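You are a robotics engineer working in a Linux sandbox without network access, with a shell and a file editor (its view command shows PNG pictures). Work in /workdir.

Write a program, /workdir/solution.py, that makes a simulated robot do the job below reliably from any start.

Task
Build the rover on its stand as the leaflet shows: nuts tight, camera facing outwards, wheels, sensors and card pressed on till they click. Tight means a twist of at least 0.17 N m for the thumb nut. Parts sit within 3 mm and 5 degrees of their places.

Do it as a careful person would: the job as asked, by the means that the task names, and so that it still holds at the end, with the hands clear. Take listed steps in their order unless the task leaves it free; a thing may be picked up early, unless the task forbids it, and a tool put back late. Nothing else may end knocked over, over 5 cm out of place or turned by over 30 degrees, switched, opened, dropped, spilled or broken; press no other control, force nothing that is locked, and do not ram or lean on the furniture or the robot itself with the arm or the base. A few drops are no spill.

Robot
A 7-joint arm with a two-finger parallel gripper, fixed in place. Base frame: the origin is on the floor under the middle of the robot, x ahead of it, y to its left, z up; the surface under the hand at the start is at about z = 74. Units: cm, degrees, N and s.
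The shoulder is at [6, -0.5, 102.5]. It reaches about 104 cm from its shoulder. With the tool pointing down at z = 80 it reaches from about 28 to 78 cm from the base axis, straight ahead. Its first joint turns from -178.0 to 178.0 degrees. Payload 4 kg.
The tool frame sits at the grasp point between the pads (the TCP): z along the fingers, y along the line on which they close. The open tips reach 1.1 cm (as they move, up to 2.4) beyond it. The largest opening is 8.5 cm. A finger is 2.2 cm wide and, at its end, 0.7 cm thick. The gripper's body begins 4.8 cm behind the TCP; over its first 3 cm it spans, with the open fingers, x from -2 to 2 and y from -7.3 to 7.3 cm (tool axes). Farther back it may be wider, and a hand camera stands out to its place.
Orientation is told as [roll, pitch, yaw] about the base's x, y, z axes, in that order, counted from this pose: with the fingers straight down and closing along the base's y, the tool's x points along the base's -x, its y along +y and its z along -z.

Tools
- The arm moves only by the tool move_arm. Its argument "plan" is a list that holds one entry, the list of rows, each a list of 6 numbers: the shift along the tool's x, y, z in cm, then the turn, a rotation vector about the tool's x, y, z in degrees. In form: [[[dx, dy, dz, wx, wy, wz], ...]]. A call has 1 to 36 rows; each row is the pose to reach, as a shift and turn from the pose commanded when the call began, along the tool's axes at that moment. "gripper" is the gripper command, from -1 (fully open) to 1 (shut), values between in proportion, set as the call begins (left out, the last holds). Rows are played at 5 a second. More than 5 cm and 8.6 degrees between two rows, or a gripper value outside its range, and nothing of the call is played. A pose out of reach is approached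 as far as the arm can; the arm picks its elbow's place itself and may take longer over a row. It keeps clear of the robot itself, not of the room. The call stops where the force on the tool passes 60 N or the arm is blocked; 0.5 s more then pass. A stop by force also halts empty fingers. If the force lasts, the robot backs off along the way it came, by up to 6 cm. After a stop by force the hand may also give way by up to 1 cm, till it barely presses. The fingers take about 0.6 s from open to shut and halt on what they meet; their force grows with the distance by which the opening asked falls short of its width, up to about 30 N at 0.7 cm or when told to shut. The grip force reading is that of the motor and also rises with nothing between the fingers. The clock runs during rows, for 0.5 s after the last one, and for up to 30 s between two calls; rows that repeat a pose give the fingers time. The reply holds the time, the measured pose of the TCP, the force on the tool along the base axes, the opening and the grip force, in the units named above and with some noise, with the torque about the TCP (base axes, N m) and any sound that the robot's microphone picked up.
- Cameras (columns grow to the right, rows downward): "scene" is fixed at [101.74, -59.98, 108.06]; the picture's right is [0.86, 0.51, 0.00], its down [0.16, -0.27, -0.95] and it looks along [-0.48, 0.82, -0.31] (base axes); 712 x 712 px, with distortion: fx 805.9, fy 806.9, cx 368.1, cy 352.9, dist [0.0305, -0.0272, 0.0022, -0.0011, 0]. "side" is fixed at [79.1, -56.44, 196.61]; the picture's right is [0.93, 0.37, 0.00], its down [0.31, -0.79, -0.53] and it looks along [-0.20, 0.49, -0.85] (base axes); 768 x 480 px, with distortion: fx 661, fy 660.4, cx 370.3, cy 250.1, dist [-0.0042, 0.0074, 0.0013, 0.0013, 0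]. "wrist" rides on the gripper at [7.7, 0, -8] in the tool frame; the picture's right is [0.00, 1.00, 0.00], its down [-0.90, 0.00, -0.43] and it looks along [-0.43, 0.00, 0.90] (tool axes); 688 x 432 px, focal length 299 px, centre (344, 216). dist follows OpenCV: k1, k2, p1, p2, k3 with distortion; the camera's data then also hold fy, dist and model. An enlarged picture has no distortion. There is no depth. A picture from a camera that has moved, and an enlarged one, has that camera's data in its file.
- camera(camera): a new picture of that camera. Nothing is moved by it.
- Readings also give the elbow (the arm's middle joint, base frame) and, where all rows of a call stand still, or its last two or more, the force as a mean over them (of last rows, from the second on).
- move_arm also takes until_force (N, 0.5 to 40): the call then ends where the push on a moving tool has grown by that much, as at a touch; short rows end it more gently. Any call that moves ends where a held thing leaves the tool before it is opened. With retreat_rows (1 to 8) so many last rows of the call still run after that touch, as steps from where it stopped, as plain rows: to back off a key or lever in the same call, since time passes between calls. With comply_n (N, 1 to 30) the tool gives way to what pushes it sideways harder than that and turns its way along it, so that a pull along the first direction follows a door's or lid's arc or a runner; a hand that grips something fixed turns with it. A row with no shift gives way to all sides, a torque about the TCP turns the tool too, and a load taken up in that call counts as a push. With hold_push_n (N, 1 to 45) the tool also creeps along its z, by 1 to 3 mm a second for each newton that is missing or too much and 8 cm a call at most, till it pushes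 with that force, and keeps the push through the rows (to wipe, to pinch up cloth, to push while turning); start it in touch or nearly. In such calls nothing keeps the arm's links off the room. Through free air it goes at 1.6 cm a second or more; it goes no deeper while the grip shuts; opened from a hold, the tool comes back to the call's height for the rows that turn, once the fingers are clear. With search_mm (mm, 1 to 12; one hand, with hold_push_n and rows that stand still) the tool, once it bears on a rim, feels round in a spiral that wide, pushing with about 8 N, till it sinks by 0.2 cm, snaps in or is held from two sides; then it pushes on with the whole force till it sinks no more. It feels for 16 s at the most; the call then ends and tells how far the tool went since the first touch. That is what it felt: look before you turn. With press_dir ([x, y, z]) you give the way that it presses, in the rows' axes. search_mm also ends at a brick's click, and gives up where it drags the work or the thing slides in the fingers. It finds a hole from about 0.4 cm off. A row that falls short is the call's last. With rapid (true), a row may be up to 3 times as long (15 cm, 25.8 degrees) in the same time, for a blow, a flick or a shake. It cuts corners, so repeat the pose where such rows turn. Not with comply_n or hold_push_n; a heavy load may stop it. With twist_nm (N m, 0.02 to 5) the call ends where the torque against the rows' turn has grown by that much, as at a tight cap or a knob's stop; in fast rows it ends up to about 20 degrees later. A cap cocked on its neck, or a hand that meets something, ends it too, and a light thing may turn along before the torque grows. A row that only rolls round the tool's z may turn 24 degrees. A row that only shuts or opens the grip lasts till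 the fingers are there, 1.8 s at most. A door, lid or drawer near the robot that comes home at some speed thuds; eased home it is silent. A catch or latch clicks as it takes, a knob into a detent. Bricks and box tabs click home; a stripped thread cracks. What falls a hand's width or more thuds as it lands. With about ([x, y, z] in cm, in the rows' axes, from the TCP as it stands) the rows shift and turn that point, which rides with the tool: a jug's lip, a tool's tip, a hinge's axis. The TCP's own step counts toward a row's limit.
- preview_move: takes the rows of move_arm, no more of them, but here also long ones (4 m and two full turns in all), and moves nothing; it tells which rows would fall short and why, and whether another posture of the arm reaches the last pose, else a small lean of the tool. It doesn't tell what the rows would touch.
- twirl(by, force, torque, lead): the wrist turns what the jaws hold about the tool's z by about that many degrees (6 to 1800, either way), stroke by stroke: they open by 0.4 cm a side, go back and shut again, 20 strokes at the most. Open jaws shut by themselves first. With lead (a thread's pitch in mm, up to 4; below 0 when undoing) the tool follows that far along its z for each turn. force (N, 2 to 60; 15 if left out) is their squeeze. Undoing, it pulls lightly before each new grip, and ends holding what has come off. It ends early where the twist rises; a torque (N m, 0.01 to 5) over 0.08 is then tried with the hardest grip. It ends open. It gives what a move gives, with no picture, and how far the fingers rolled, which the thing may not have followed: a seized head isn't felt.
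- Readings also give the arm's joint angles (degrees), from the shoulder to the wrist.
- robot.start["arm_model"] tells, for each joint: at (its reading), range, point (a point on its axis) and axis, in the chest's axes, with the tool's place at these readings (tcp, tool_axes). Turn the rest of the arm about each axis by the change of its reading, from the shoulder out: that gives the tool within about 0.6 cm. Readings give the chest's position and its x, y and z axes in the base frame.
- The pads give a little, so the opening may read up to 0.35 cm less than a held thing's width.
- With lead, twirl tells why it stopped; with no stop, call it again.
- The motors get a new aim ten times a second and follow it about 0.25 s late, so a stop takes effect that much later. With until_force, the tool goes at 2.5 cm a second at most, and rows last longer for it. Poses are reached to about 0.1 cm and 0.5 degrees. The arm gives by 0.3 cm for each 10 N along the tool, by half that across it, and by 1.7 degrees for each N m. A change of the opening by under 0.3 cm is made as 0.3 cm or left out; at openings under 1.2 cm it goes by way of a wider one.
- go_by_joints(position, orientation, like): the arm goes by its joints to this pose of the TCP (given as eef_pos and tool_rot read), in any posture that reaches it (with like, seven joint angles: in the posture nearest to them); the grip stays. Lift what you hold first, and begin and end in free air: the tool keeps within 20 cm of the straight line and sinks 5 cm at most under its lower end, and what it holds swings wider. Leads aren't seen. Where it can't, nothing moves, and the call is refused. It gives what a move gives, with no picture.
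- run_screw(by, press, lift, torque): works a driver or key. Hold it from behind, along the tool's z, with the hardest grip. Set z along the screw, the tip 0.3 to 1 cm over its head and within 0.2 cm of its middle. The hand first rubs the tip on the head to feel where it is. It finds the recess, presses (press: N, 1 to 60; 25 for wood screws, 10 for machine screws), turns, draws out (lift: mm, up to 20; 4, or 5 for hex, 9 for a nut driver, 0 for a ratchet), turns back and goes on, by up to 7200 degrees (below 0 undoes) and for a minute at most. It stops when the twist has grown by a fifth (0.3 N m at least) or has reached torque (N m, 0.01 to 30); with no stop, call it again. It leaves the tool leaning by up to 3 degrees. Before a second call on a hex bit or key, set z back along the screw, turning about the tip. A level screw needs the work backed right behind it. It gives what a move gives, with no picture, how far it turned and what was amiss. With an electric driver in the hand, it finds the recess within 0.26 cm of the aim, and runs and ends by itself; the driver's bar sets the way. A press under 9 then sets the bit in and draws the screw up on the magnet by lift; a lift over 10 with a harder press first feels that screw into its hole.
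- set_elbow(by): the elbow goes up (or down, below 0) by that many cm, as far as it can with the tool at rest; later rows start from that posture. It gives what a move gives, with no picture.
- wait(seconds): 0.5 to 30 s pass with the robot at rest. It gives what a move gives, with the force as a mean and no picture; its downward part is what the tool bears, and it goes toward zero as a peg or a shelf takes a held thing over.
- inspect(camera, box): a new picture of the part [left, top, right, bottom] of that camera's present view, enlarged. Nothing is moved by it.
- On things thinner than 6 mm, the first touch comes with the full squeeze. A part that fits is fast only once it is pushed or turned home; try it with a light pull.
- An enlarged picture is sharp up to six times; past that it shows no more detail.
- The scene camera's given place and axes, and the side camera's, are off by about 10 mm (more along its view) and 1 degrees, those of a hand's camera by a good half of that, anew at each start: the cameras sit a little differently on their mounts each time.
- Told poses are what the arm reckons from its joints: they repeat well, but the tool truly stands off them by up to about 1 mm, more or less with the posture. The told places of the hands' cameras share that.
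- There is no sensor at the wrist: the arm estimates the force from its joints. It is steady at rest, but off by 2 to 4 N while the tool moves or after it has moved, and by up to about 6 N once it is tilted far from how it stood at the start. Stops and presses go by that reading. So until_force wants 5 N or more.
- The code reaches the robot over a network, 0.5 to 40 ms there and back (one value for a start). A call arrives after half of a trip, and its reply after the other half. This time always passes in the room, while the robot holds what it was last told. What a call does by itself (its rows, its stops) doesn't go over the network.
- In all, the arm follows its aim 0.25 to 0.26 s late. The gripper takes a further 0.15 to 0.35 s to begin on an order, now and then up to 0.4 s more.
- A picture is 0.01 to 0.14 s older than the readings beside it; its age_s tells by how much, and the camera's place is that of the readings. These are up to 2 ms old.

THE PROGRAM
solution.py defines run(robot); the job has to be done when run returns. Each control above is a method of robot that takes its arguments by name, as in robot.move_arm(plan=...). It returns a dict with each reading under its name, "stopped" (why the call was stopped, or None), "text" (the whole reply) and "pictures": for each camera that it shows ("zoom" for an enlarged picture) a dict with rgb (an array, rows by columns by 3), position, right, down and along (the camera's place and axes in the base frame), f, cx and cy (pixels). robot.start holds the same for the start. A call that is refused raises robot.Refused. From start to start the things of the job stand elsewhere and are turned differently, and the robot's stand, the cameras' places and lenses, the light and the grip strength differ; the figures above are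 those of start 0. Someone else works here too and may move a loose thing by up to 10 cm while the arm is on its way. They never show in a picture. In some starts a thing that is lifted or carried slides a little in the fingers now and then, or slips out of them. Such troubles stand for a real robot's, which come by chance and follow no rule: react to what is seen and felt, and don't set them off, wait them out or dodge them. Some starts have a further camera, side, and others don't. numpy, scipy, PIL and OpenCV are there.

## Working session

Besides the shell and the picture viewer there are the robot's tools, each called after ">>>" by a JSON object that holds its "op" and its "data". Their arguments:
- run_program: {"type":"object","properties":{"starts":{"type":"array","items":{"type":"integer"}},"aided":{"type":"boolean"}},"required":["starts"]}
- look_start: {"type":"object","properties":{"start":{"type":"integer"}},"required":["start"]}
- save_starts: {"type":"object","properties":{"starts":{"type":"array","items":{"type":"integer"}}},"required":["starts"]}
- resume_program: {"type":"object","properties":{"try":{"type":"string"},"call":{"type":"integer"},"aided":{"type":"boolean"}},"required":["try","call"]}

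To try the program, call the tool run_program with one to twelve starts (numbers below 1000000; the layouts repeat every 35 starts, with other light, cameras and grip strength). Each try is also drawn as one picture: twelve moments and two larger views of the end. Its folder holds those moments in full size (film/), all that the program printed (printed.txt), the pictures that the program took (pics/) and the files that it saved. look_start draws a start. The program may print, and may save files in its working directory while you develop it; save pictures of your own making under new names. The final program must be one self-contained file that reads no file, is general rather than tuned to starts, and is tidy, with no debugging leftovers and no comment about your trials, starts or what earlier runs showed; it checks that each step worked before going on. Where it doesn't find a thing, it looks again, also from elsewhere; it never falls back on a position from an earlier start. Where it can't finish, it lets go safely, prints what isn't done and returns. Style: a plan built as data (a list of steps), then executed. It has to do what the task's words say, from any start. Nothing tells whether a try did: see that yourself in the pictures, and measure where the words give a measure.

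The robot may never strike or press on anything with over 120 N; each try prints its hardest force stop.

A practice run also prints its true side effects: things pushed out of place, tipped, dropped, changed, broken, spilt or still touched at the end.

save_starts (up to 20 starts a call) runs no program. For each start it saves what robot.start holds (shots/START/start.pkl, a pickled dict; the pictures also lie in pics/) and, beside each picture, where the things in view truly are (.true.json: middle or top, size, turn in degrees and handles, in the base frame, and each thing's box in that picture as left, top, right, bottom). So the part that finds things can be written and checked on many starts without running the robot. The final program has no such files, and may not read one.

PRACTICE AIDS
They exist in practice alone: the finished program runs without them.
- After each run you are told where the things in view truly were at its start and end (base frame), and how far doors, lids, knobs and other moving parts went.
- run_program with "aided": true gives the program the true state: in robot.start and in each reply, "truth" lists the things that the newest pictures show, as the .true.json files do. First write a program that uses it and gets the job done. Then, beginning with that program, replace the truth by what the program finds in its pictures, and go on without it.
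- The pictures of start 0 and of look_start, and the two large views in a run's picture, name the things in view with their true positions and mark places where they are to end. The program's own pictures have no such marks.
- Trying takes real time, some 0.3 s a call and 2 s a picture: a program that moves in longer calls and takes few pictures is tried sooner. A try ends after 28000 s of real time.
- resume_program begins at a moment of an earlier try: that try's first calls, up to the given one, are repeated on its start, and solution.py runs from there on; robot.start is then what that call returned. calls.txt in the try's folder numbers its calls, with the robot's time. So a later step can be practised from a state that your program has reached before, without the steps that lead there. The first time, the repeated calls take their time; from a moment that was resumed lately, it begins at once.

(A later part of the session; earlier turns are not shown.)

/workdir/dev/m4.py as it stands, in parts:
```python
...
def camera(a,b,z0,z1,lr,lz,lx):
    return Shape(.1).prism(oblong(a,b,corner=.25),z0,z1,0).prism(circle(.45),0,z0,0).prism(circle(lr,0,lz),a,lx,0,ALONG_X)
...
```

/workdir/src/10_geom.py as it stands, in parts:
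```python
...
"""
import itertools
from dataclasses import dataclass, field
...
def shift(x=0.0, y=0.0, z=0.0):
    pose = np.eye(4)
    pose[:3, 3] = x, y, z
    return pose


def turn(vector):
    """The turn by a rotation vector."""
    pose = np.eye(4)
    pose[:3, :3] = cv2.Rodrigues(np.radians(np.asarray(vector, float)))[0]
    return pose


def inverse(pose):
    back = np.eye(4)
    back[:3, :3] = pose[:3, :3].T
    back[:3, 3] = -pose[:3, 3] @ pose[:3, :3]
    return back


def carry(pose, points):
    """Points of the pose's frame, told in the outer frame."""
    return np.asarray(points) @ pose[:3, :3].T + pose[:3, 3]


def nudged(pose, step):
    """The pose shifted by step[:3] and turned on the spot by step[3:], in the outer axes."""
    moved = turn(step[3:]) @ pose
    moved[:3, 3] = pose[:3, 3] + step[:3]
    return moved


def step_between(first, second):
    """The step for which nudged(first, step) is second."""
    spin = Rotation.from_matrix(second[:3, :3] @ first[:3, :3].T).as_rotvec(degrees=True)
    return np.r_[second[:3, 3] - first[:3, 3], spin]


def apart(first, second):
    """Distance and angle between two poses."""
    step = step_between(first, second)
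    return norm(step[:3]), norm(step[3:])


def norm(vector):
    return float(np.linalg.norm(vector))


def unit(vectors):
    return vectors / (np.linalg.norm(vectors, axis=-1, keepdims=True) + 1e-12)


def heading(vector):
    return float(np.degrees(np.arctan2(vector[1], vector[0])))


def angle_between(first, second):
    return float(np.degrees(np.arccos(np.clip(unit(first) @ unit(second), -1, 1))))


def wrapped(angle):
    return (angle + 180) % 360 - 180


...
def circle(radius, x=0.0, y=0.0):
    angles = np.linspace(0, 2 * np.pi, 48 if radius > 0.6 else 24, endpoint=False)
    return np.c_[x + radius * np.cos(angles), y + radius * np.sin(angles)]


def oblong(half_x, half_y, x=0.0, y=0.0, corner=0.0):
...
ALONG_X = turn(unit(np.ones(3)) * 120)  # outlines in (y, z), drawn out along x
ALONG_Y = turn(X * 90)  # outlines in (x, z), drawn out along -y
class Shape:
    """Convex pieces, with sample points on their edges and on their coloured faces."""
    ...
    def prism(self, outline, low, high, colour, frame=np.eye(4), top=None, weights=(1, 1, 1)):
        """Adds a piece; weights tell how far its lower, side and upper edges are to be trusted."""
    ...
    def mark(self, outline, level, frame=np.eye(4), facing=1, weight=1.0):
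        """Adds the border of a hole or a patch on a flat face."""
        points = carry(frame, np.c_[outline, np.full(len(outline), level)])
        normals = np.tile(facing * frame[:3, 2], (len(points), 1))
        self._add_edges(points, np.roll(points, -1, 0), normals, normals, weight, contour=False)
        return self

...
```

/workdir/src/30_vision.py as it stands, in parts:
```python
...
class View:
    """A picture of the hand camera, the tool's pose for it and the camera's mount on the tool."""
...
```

View /tmp/m.png

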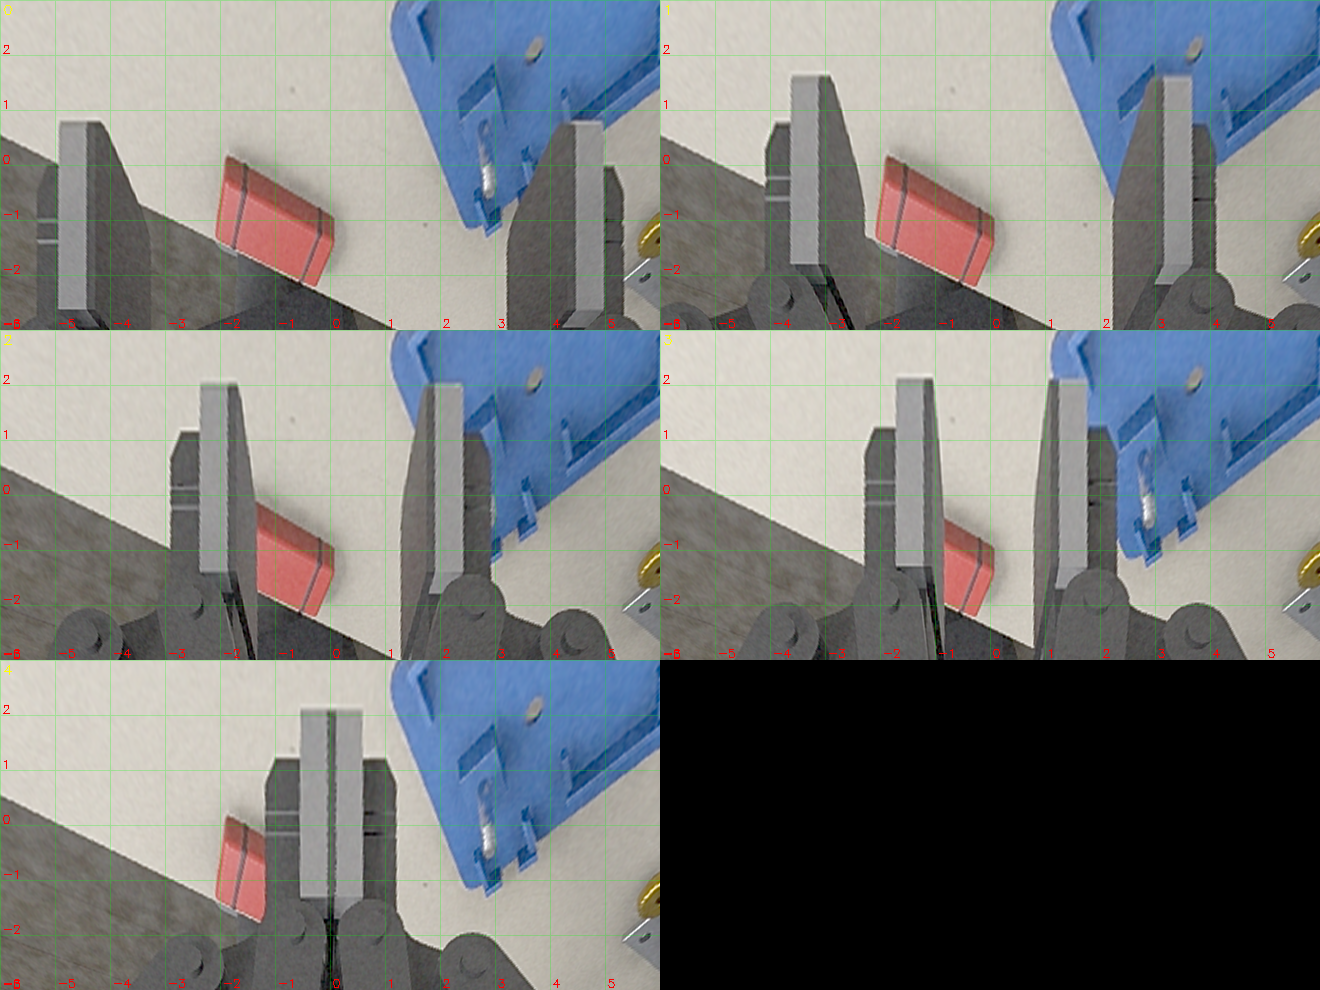

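```bash
cd /workdir; cat > src/20_models.py <<'E'

# ---------------------------------------------------------------- the kit

BLUE, RED, ORANGE, YELLOW, GREEN, DARK, PALE, STEEL, WOOD = range(9)
BOTH = (-1, 1)
POST_X, POST_TOP = 5.2, 6.4  # the chassis' threaded posts
CAMERA_X, SLOT_Y = 8.6, -3.8  # the deck's small socket and its card slot
SHADED_FOOT = (0.25, 1, 1)


def between(x0, x1, y0, y1):
    return oblong(abs(x1 - x0) / 2, abs(y1 - y0) / 2, (x0 + x1) / 2, (y0 + y1) / 2)


def stand_shape():
    shape = Shape(0.25).prism(oblong(9.1, 3.97), 0, 0.6, STEEL, weights=(0.1, 1, 1))
    shape.prism(oblong(6.965, 2.97), 0.6, 2.98, DARK, weights=SHADED_FOOT)
    for end in BOTH:
        shape.prism(circle(0.345, end * 2.7), 2.98, 3.45, STEEL, weights=SHADED_FOOT)
        shape.mark(circle(0.23, end * 2.7), 3.61, weight=3)
        for side in BOTH:
            shape.mark(circle(0.337, end * 8.31, side * 2.8), 0.64)
    return shape


def leaflet_shape():
    board = np.array([(0, 0), (0.3, 0), (14.3, 27.4), (14, 27.5)])
    return Shape(0.8).prism(board, -21.1, 21.1, PALE, ALONG_Y)


def rest_shape():
    shape = Shape(0.22).prism(between(-6.72, 6.72, -2.39, 2.39), 0, 0.47, WOOD, weights=SHADED_FOOT)
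    for x, outer, inner in ((-4.33, 1.49, 0.94), (1.68, 1.09, 0.6)):
        shape.prism(circle(outer, x), 0.47, 1.77, WOOD, weights=SHADED_FOOT).mark(circle(inner, x), 1.77)
    return shape.prism(oblong(0.5, 2, 5.6), 0.47, 1.58, WOOD, weights=SHADED_FOOT)


def chassis_shape():
    shape = Shape(0.25).prism(oblong(7.8, 5.4, corner=0.8), 0, 0.4, BLUE, weights=SHADED_FOOT)
    for end in BOTH:
        x = end * POST_X
        shape.mark(circle(0.39, end * 2.7), 0.4, weight=2)
        shape.prism(oblong(0.89, 0.94, x), 0.4, 1.98, BLUE)
        shape.prism(circle(0.3, x), 1.98, POST_TOP - 0.1, STEEL).mark(circle(0.2, x), POST_TOP, weight=3)
        shape.prism(between(-1.98, 1.98, end * 3.68, end * 3.99), 0.4, 1.58, BLUE)
        for side in BOTH:
            shape.prism(between(end * 1.72, end * 1.99, side * 2.23, side * 3.68), 0.4, 1.17, BLUE)
            for wall in BOTH:
                shape.prism(between(x + wall * 1.16, x + wall * 1.49, side * 3.31, side * 5.08), 0.4, 1.35, BLUE)
                shape.prism(between(x + wall * 0.5, x + wall * 1.49, side * 5.08, side * 5.39), 0.4, 1.68, BLUE)
    return shape


def deck_shape():
    shape = Shape(0.22).prism(oblong(8.6, 4.6, 1.4, corner=0.8), 0, 0.4, PALE, weights=SHADED_FOOT)
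    for end in BOTH:
        shape.mark(circle(0.35, end * POST_X), 0.4, weight=2)
    for x, outer, inner in ((0, 1.48, 0.92), (CAMERA_X, 1.08, 0.62)):
        shape.prism(circle(outer, x), 0.4, 1.6, DARK).mark(circle(inner, x), 1.6)
    return shape.prism(oblong(2.58, 0.45, 0, SLOT_Y), 0.4, 1.3, PALE).mark(oblong(2.26, 0.2, 0, SLOT_Y), 1.3)


def battery_shape():
    shape = Shape(0.15).prism(oblong(3.56, 1.6, corner=0.2), 0.06, 2.12, RED, weights=SHADED_FOOT)
    for end in BOTH:
        shape.prism(oblong(0.13, 1.64, end * 2.4), 0.02, 2.18, STEEL)
    return shape


def motor_shape():
    shape = Shape(0.1).prism(oblong(0.885, 1.07), 0.03, 2.17, YELLOW)
    for radius, start, end, colour in ((1.1, -3.1, -2.7, DARK), (1.1, -2.7, -0.885, STEEL),
                                       (0.4, 0.885, 1.47, STEEL), (0.25, 1.47, 2.43, STEEL)):
        shape.prism(circle(radius, 0, 1.1), start, end, colour, ALONG_X, weights=(0.7, 1, 0.7))
    return shape


def clamp_shape():
    shape = Shape(0.15).prism(oblong(4.8, 1.45, corner=0.3), 0.4, 1.2, ORANGE)
    shape.mark(circle(0.34), 1.2, weight=2).mark(circle(0.4), 0.4, facing=-1)
    for end, side in itertools.product(BOTH, BOTH):
        shape.prism(between(end * 3.32, end * 4.8, side * 1.17, side * 1.43), 0, 0.4, ORANGE, weights=(0.5, 1, 0))
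    return shape


def spacer_shape():
    shape = Shape(0.08).prism(circle(0.9), 0.04, 1.76, PALE)
    return shape.mark(circle(0.345), 1.77, weight=1.5).mark(circle(0.345), 0.03, facing=-1, weight=1.5)


def nut_shape():
    shape = Shape(0.08).prism(circle(0.89), 0, 0.45, YELLOW, weights=(0.5, 0.5, 0.5))
    shape.prism(circle(1.23), 0.45, 1.22, YELLOW)
    return shape.mark(circle(0.33), 1.24, weight=2).mark(circle(0.33), 0, facing=-1, weight=2)


def camera_shape():
    shape = Shape(0.1).prism(oblong(0.9, 1.79, corner=0.25), 1.25, 3.1, PALE)
    return shape.prism(circle(0.48), 0, 1.25, DARK).prism(circle(0.735, 0, 2.2), 0.9, 1.42, DARK, ALONG_X)


def lidar_shape():
    shape = Shape(0.12)
    for radius, low, high in ((0.79, 0, 1.08), (2.1, 1.08, 2.38), (2.0, 3.37, 3.89)):
        shape.prism(circle(radius), low, high, DARK)
    return shape.prism(circle(1.9), 2.38, 3.37, DARK, weights=(0.3, 1, 0))


def card_shape():
    """It lies on one of its two shields, with the contacts towards x."""
    shape = Shape(0.1).prism(oblong(2.1, 2.2), 0.43, 0.65, GREEN)
    shield = between(-1.8, 0.3, -1.5, 1.5)
    shape.prism(shield, 0.65, 1.07, STEEL, weights=(0.3, 0.3, 1)).prism(shield, 0, 0.43, STEEL, weights=(1, 0.3, 0.3))
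    for level, facing in ((0.65, 1), (0.43, -1)):
        for y in np.linspace(-1.8, 1.8, 10):
            shape.mark(oblong(0.31, 0.13, 1.7, y), level, facing=facing, weight=0.3)
        for y in (-1.2, 0, 1.2):
            shape.mark(oblong(0.23, 0.31, 0.63, y), level + 0.04 * facing, facing=facing, weight=0.3)
    contacts = [(1.7, y, 0.54 + 0.11 * side, 0, 0, side, YELLOW) for y in np.linspace(-1.8, 1.8, 10) for side in BOTH]
    shape.faces = np.vstack([shape.faces[shape.faces[:, 0] < 1.3], contacts])
    return shape


def wheel_shape():
    """Its bore is in the underside."""
    shape = Shape(0.15).prism(circle(2.78), 0.2, 1.6, DARK).prism(circle(1.95), 0.02, 1.78, YELLOW, weights=(1.5, 0, 1.5))
    return shape.mark(circle(1.8), 1.78).mark(circle(0.655), 1.8).mark(circle(0.33), 0, facing=-1)

E
cat > src/40_arm.py <<'E'

# ---------------------------------------------------------------- the arm

POINTING_DOWN = np.diag([-1.0, 1.0, -1.0, 1.0])
FULL_OPENING = 8.5


class Trouble(Exception):
    """Something did not go as planned; it may be tried again."""


def tip_reach(opening):
    """How far the finger tips stand beyond the TCP: they swing on links."""
    return float(np.sqrt(5.715 ** 2 - (opening / 2 - 0.55) ** 2) - 3.275)


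def lean_of(pose):
    """The rotation vector that takes a tool from straight down to the pose's direction."""
    return unit(np.cross(-Z, pose[:3, 2])) * angle_between(-Z, pose[:3, 2])


class Arm:
    """Moves the tool to poses of the base frame, and takes the hand camera's pictures."""

    def __init__(self, robot):
        self.robot, self.reply = robot, robot.start
        joints = np.array(robot.start["arm_model"]["point"])
        self.shoulder = np.r_[joints[0, :2], joints[1, 2]] + robot.start["chest position"]
        self.upper_arm, self.forearm = norm(joints[3] - joints[1]), norm(joints[5] - joints[3])
        self.hand = norm(joints[5] - robot.start["arm_model"]["tcp"])
        self.mount = TOLD_MOUNT
        self.bias = np.zeros(3)  # the tool's place as the pictures tell it, less its reading
        self.aim = self.pose
        self.twist = self.polar(self.pose)[3]

    @property
    def pose(self):
        pose = shift(*(self.reply["eef_pos"] + self.bias))
        pose[:3, :3] = Rotation.from_euler("xyz", self.reply["tool_rot"], degrees=True).as_matrix()
        return pose @ POINTING_DOWN

    @property
    def opening(self):
        return self.reply["grip_width"]

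    def polar(self, pose):
        """Radius, bearing and height about the shoulder, the wrist's twist, and the tool's lean."""
        out, lean = pose[:3, 3] - self.shoulder, lean_of(pose)
        bearing = heading(out)
        twist = wrapped(heading((turn(-lean) @ pose)[:3, 0]) - bearing)
        return np.r_[norm(out[:2]), bearing, pose[2, 3], twist, carry(turn(-Z * bearing), lean)[:2]]

    def from_polar(self, radius, bearing, height, twist=0.0, lean_left=0.0, lean_in=0.0):
        return (shift(*self.shoulder[:2], height) @ turn(Z * bearing) @ shift(radius)
                @ turn((lean_left, lean_in, 0)) @ turn(Z * (twist + 180)) @ POINTING_DOWN)

    def slack(self, pose):
        """About how many cm the pose lies inside what the arm reaches with its elbow up."""
        wrist = pose[:3, 3] - self.hand * pose[:3, 2] - self.shoulder
        span = norm(wrist)
        slack = min(self.upper_arm + self.forearm - 0.8 - span, span - 27)
        if slack < 0:
            return slack
        along = (span ** 2 + self.upper_arm ** 2 - self.forearm ** 2) / (2 * span)
        upward = unit(Z - wrist * wrist[2] / span ** 2)
        elbow = along * wrist / span + np.sqrt(self.upper_arm ** 2 - along ** 2) * upward
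        return min(slack, (110 - angle_between(wrist - elbow, pose[:3, 2])) / 3)

    def call(self, control, aim=None, **arguments):
        """Runs a control of the robot and keeps track of the pose that it is told to hold."""
        try:
            self.reply = getattr(self.robot, control)(**arguments)
        except self.robot.Refused as refusal:
            raise Trouble(f"{control} was refused: {refusal}") from refusal
        distance, angle = apart(self.pose, self.aim if aim is None else aim)
        if distance > 0.2 or angle > 1 or self.reply["stopped"]:
            self.aim = self.pose
        elif aim is not None:
            self.aim = aim
        self.twist += wrapped(self.polar(self.aim)[3] - self.twist)
        return self.reply

    def follow(self, poses, opening=None, **options):
        """Plays the poses as rows; tells whether the last one was reached."""
        if opening is not None:
            options["gripper"] = float(np.clip(1 - 2 * opening / FULL_OPENING, -1, 1))
        for first in range(0, len(poses), 20):
            chunk, back = poses[first:first + 20], inverse(self.aim)
            rows = [step_between(np.eye(4), back @ pose).tolist() for pose in chunk]
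            self.call("move_arm", chunk[-1], plan=[rows], **options)
            distance, angle = apart(self.pose, chunk[-1])
            if self.reply["stopped"] or distance > 0.8 or angle > 3:
                return False
        return True

    def line(self, goal, pace=3.0, settle=0, **options):
        """Goes straight to the goal, by at most pace cm a row."""
        step = step_between(self.aim, goal)
        count = int(max(norm(step[:3]) / pace, norm(step[3:]) / 7)) + 1
        return self.follow([nudged(self.aim, step * min(1, (k + 1) / count)) for k in range(count + settle)], **options)

    def arc(self, start, goal):
        """Poses on a way round the shoulder that keeps the wrist's twist within its range."""
        first, last = self.polar(start), self.polar(goal)
        first[3] = self.twist + wrapped(first[3] - self.twist)
        if abs(last[3]) > 165 and abs(first[3] - last[3]) > 300:
            last[3] -= 360 * np.sign(last[3])
        fine = [self.from_polar(*values) for values in np.linspace(first, last, 21)]
        count = int(20 * np.max([np.divide(apart(*pair), (4, 7.5)) for pair in zip(fine, fine[1:])])) + 1
        return [self.from_polar(*values) for values in np.linspace(first, last, count + 1)[1:]]

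    def unwind(self, goal):
        """Goes to the goal by the joints, into the posture with the elbow upright."""
        _, bearing, _, twist, *_ = self.polar(goal)
        angles = Rotation.from_matrix((goal @ POINTING_DOWN)[:3, :3]).as_euler("xyz", degrees=True)
        self.call("go_by_joints", goal, position=(goal[:3, 3] - self.bias).tolist(), orientation=angles.tolist(),
                  like=[bearing, 15, 0, 90, 0, 60, twist])
        self.twist = self.polar(self.aim)[3]

    def grip(self, opening):
        self.follow([self.aim] * 3, opening)

    def look(self, points=None, margin=1.0):
        """A picture, enlarged to the given points and a margin round them."""
        if points is None:
            picture = self.robot.camera(camera="wrist")["pictures"]["wrist"]
        else:
            whole = self.robot.start["pictures"]["wrist"]
            size = np.array(whole["rgb"].shape[1::-1])
            seen = carry(inverse(self.pose @ self.mount), points)
            depths = np.maximum(seen[:, 2:], 4)
            low, high = ((whole["f"] * (seen[:, :2] + side * margin) / depths + (whole["cx"], whole["cy"]))
                         .clip(0, size) for side in BOTH)
            low, high = low.min(0), high.max(0)
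            half = size / 2 * np.clip(((high - low) / size).max(), 0.2, 1)
            middle = ((low + high) / 2).clip(half, size - half)
            box = np.r_[middle - half, middle + half].round().astype(int).tolist()
            picture = self.robot.inspect(camera="wrist", box=box)["pictures"]["zoom"]
        view = View(picture, self.mount)
        drift = view.tool[:3, 3] - self.pose[:3, 3]
        self.bias, self.aim = self.bias + drift, shift(*drift) @ self.aim
        view.screens.append((finger_shape(round(self.opening, 1)), view.tool))
        return view

E
cat >> src/20_models.py <<'E'

@functools.cache
def finger_shape(opening):
    """The fingers in the tool's frame, as far as they hide things from the hand camera."""
    shape, inner, tip = Shape(3), opening / 2, tip_reach(opening)
    pad = oblong(1.15, 2, 0, tip - 1.95, corner=0.45)
    knuckle = np.array([(inner - 0.25, tip - 3.7), (inner + 1.6, tip - 3.7), (inner + 3.3, tip - 4.3),
                        (7.5, -9), (0.5, -9)])
    for side in BOTH:
        shape.prism(pad, *sorted((side * inner, side * (inner + 0.75))), DARK, ALONG_Y)
        shape.prism(between(-0.85, 0.85, side * (inner + 0.5), side * (inner + 1.4)), tip - 4, tip - 0.55, DARK)
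        shape.prism(knuckle * (side, 1), -1.7, 1.7, DARK, ALONG_X)
    return shape.prism(oblong(2, 4), -9, -4.6, DARK)

E
sed -i 's/^import itertools/import functools\nimport itertools/' src/10_geom.py
cat src/*.py > solution.py; cat >> solution.py <<'E'
import pickle
def run(robot):
    arm=Arm(robot); log=[]
    def shot(name,box=None):
        c=robot.inspect(camera='wrist',box=box)['pictures']['zoom'] if box else robot.camera(camera='wrist')['pictures']['wrist']
        log.append((name,c,{k:v for k,v in arm.reply.items() if k!='pictures'}))
    try: arm.unwind(arm.from_polar(42,35,118,0,0,-38))
    except Trouble as t: print('TROUBLE',t)
    arm.line(arm.aim,settle=1)
    print(arm.reply['joint angles'])
    shot('wide')
    for r,b,l in [(56,28,-28),(56,-3,-28),(44,5,-8),(44,45,-8),(44,85,-8),(56,90,-28),(56,59,-28)]:
        g=arm.from_polar(r,b,109,0,0,l); p=arm.arc(arm.aim,g); ok=arm.follow(p+[g]*2)
        if not ok: print(arm.reply['text'])
        shot('survey',[129,0,559,270])
    print(arm.reply['joint angles'])
    pickle.dump(log,open('log.pkl','wb'))
E
```

```text
(no output)
```

>>> {"op": "run_program", "data": {"starts": [35,36,37,38]}}

```text
start 35: the program ran to its end; ended at 24 s after 17 calls; force stops 0; side effects: none; picture: runs/007_start35/film.png
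truly, at the start (base frame, cm): rover chassis middle [31.7, 33.5, 77.2], turned -69.0 degrees; gear motor middle [44.4, 9.6, 75.1], turned -52.0 degrees; gear motor middle [65.1, -4.5, 75.1], turned -32.0 degrees; gear motor middle [51.0, 3.1, 75.1], turned -41.0 degrees; gear motor middle [65.9, 9.4, 75.1], turned -65.0 degrees; battery pack middle [14.5, 30.8, 75.1], turned 135.0 degrees; motor clamp middle [56.1, 37.2, 74.6], turned -163.0 degrees; deck spacer middle [60.4, 5.3, 74.9], turned -71.0 degrees; motor clamp middle [44.0, 45.9, 74.6], turned 19.0 degrees; deck spacer middle [71.3, -21.7, 74.9], turned -93.0 degrees; rover deck middle [22.9, 55.8, 74.8], turned 170.0 degrees; rover wheel middle [60.3, 17.8, 74.9], turned -136.0 degrees; rover wheel middle [72.1, -0.6, 74.9], turned -45.0 degrees; rover wheel middle [87.1, 1.8, 74.9], turned -168.0 degrees; rover wheel middle [83.9, -10.7, 74.9], turned 77.0 degrees; thumb nut middle [38.4, 21.7, 74.6], turned 150.0 degrees
truly, at the end (base frame, cm): rover chassis middle [31.7, 33.5, 77.2], turned -69.0 degrees; gear motor middle [44.4, 9.6, 75.1], turned -52.0 degrees; gear motor middle [65.1, -4.5, 75.1], turned -32.0 degrees; gear motor middle [51.0, 3.1, 75.1], turned -41.0 degrees; gear motor middle [65.9, 9.4, 75.1], turned -65.0 degrees; battery pack middle [14.5, 30.8, 75.1], turned 135.0 degrees; motor clamp middle [56.1, 37.2, 74.6], turned -163.0 degrees; deck spacer middle [60.4, 5.3, 74.9], turned -71.0 degrees; motor clamp middle [44.0, 45.9, 74.6], turned 19.0 degrees; deck spacer middle [71.3, -21.7, 74.9], turned -93.0 degrees; rover deck middle [22.9, 55.8, 74.8], turned 170.0 degrees; rover wheel middle [60.3, 17.8, 74.9], turned -136.0 degrees; rover wheel middle [72.1, -0.6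, 74.9], turned -45.0 degrees; rover wheel middle [87.1, 1.8, 74.9], turned -168.0 degrees; rover wheel middle [83.9, -10.7, 74.9], turned 77.0 degrees; thumb nut middle [38.4, 21.7, 74.6], turned 150.0 degrees
[33.5, -11.6, -1.0, 104.0, -0.3, 49.6, 0.7]
[47.4, 15.7, -15.1, 87.1, 6.5, 49.8, -5.0]

start 36: the program ran to its end; ended at 25 s after 17 calls; force stops 0; side effects: none; picture: runs/007_start36/film.png
truly, at the start (base frame, cm): rover chassis middle [26.7, 35.5, 77.2], turned -176.0 degrees; gear motor middle [55.5, 20.4, 75.1], turned -35.0 degrees; gear motor middle [61.2, 11.6, 75.1], turned -14.0 degrees; gear motor middle [48.3, 13.5, 75.1], turned -61.0 degrees; gear motor middle [52.4, 2.0, 75.1], turned -66.0 degrees; battery pack middle [15.1, 48.9, 75.1], turned -167.0 degrees; motor clamp middle [39.5, 47.5, 74.6], turned -30.0 degrees; deck spacer middle [58.5, -5.8, 74.9], turned 136.0 degrees; motor clamp middle [62.1, 37.2, 74.6], turned 28.0 degrees; deck spacer middle [84.1, 0.6, 74.9], turned 97.0 degrees; rover deck middle [39.3, 69.9, 74.8], turned 102.0 degrees; rover wheel middle [77.3, 4.3, 74.9], turned 134.0 degrees; rover wheel middle [74.8, -10.2, 74.9], turned 171.0 degrees; rover wheel middle [64.1, 2.4, 74.9], turned -121.0 degrees; rover wheel middle [90.0, 7.9, 74.9], turned 161.0 degrees; thumb nut middle [37.1, 18.5, 74.6], turned 57.0 degrees
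truly, at the end (base frame, cm): rover chassis middle [26.7, 35.5, 77.2], turned -176.0 degrees; gear motor middle [55.5, 20.4, 75.1], turned -35.0 degrees; gear motor middle [61.2, 11.6, 75.1], turned -14.0 degrees; gear motor middle [48.3, 13.5, 75.1], turned -61.0 degrees; gear motor middle [52.4, 2.0, 75.1], turned -66.0 degrees; battery pack middle [15.1, 48.9, 75.1], turned -167.0 degrees; motor clamp middle [39.5, 47.5, 74.6], turned -30.0 degrees; deck spacer middle [58.5, -5.8, 74.9], turned 136.0 degrees; motor clamp middle [62.1, 37.2, 74.6], turned 28.0 degrees; deck spacer middle [84.1, 0.6, 74.9], turned 97.0 degrees; rover deck middle [39.3, 69.9, 74.8], turned 102.0 degrees; rover wheel middle [77.3, 4.3, 74.9], turned 134.0 degrees; rover wheel middle [74.8, -10.2, 74.9], turned 171.0 degrees; rover wheel middle [64.1, 2.4, 74.9], turned -121.0 degrees; rover wheel middle [90.0, 7.9, 74.9], turned 161.0 degrees; thumb nut middle [37.1, 18.5, 74.6], turned 57.0 degrees
[35.3, -11.4, 0.5, 103.7, -0.1, 50.0, 0.3]
[47.7, 15.6, -14.5, 87.3, 5.8, 49.7, -4.4]

start 37: the program ran to its end; ended at 24 s after 17 calls; force stops 0; side effects: none; picture: runs/007_start37/film.png
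truly, at the start (base frame, cm): rover chassis middle [38.2, 35.9, 77.2], turned -107.0 degrees; gear motor middle [54.4, 7.0, 75.1], turned -67.0 degrees; gear motor middle [63.1, 0.5, 75.1], turned -66.0 degrees; gear motor middle [62.4, 19.6, 75.1], turned -41.0 degrees; gear motor middle [62.1, 9.4, 75.1], turned -45.0 degrees; battery pack middle [21.0, 60.9, 75.1], turned -15.0 degrees; motor clamp middle [52.0, 51.7, 74.6], turned 151.0 degrees; deck spacer middle [73.1, 21.5, 74.9], turned 97.0 degrees; motor clamp middle [58.0, 40.7, 74.6], turned 6.0 degrees; deck spacer middle [78.8, 4.3, 74.9], turned -13.0 degrees; rover deck middle [32.6, 56.4, 74.8], turned -37.0 degrees; rover wheel middle [47.5, 13.4, 74.9], turned -106.0 degrees; rover wheel middle [78.1, -9.7, 74.9], turned -113.0 degrees; rover wheel middle [87.6, 0.8, 74.9], turned -157.0 degrees; rover wheel middle [86.3, 22.7, 74.9], turned -47.0 degrees; thumb nut middle [67.0, 24.8, 74.6], turned 96.0 degrees
truly, at the end (base frame, cm): rover chassis middle [38.2, 35.9, 77.2], turned -107.0 degrees; gear motor middle [54.4, 7.0, 75.1], turned -67.0 degrees; gear motor middle [63.1, 0.5, 75.1], turned -66.0 degrees; gear motor middle [62.4, 19.6, 75.1], turned -41.0 degrees; gear motor middle [62.1, 9.4, 75.1], turned -45.0 degrees; battery pack middle [21.0, 60.9, 75.1], turned -15.0 degrees; motor clamp middle [52.0, 51.7, 74.6], turned 151.0 degrees; deck spacer middle [73.1, 21.5, 74.9], turned 97.0 degrees; motor clamp middle [58.0, 40.7, 74.6], turned 6.0 degrees; deck spacer middle [78.8, 4.3, 74.9], turned -13.0 degrees; rover deck middle [32.6, 56.4, 74.8], turned -37.0 degrees; rover wheel middle [47.5, 13.4, 74.9], turned -106.0 degrees; rover wheel middle [78.1, -9.7, 74.9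], turned -113.0 degrees; rover wheel middle [87.6, 0.8, 74.9], turned -157.0 degrees; rover wheel middle [86.3, 22.7, 74.9], turned -47.0 degrees; thumb nut middle [67.0, 24.8, 74.6], turned 96.0 degrees
[32.2, -11.6, -1.9, 104.0, -1.1, 49.5, 1.5]
[48.0, 15.6, -14.2, 87.3, 5.9, 49.7, -4.6]

start 38: the program ran to its end; ended at 24 s after 17 calls; force stops 0; side effects: none; picture: runs/007_start38/film.png
truly, at the start (base frame, cm): rover chassis middle [43.6, 39.2, 77.2], turned 16.0 degrees; gear motor middle [61.8, 18.6, 75.1], turned -26.0 degrees; gear motor middle [56.7, 3.2, 75.1], turned -34.0 degrees; gear motor middle [69.6, 21.4, 75.1], turned -29.0 degrees; gear motor middle [63.9, 6.4, 75.1], turned -53.0 degrees; battery pack middle [25.9, 65.0, 75.1], turned -142.0 degrees; motor clamp middle [54.1, 54.0, 74.6], turned 163.0 degrees; deck spacer middle [83.0, 6.6, 74.9], turned 60.0 degrees; motor clamp middle [67.7, 30.3, 74.6], turned -137.0 degrees; deck spacer middle [83.9, -12.4, 74.9], turned 132.0 degrees; rover deck middle [36.6, 59.8, 74.8], turned -39.0 degrees; rover wheel middle [78.7, -0.6, 74.9], turned 172.0 degrees; rover wheel middle [73.4, 11.2, 74.9], turned -126.0 degrees; rover wheel middle [90.3, 5.7, 74.9], turned 129.0 degrees; rover wheel middle [82.4, 29.3, 74.9], turned -130.0 degrees; thumb nut middle [53.2, 13.1, 74.6], turned -172.0 degrees
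truly, at the end (base frame, cm): rover chassis middle [43.6, 39.2, 77.2], turned 16.0 degrees; gear motor middle [61.8, 18.6, 75.1], turned -26.0 degrees; gear motor middle [56.7, 3.2, 75.1], turned -34.0 degrees; gear motor middle [69.6, 21.4, 75.1], turned -29.0 degrees; gear motor middle [63.9, 6.4, 75.1], turned -53.0 degrees; battery pack middle [25.9, 65.0, 75.1], turned -142.0 degrees; motor clamp middle [54.1, 54.0, 74.6], turned 163.0 degrees; deck spacer middle [83.0, 6.6, 74.9], turned 60.0 degrees; motor clamp middle [67.7, 30.3, 74.6], turned -137.0 degrees; deck spacer middle [83.9, -12.4, 74.9], turned 132.0 degrees; rover deck middle [36.6, 59.8, 74.8], turned -39.0 degrees; rover wheel middle [78.7, -0.6, 74.9], turned 172.0 degrees; rover wheel middle [73.4, 11.2, 74.9], turned -126.0 degrees; rover wheel middle [90.3, 5.7, 74.9], turned 129.0 degrees; rover wheel middle [82.4, 29.3, 74.9], turned -130.0 degrees; thumb nut middle [53.2, 13.1, 74.6], turned -172.0 degrees
[31.1, -11.7, -2.8, 104.2, -1.5, 49.3, 1.5]
[47.7, 15.5, -14.8, 87.5, 6.6, 49.4, -5.1]
```

```bash
df -h /workdir | tail -1
```

```text
/dev/vda        252G  1.9G   80G   3% /
```

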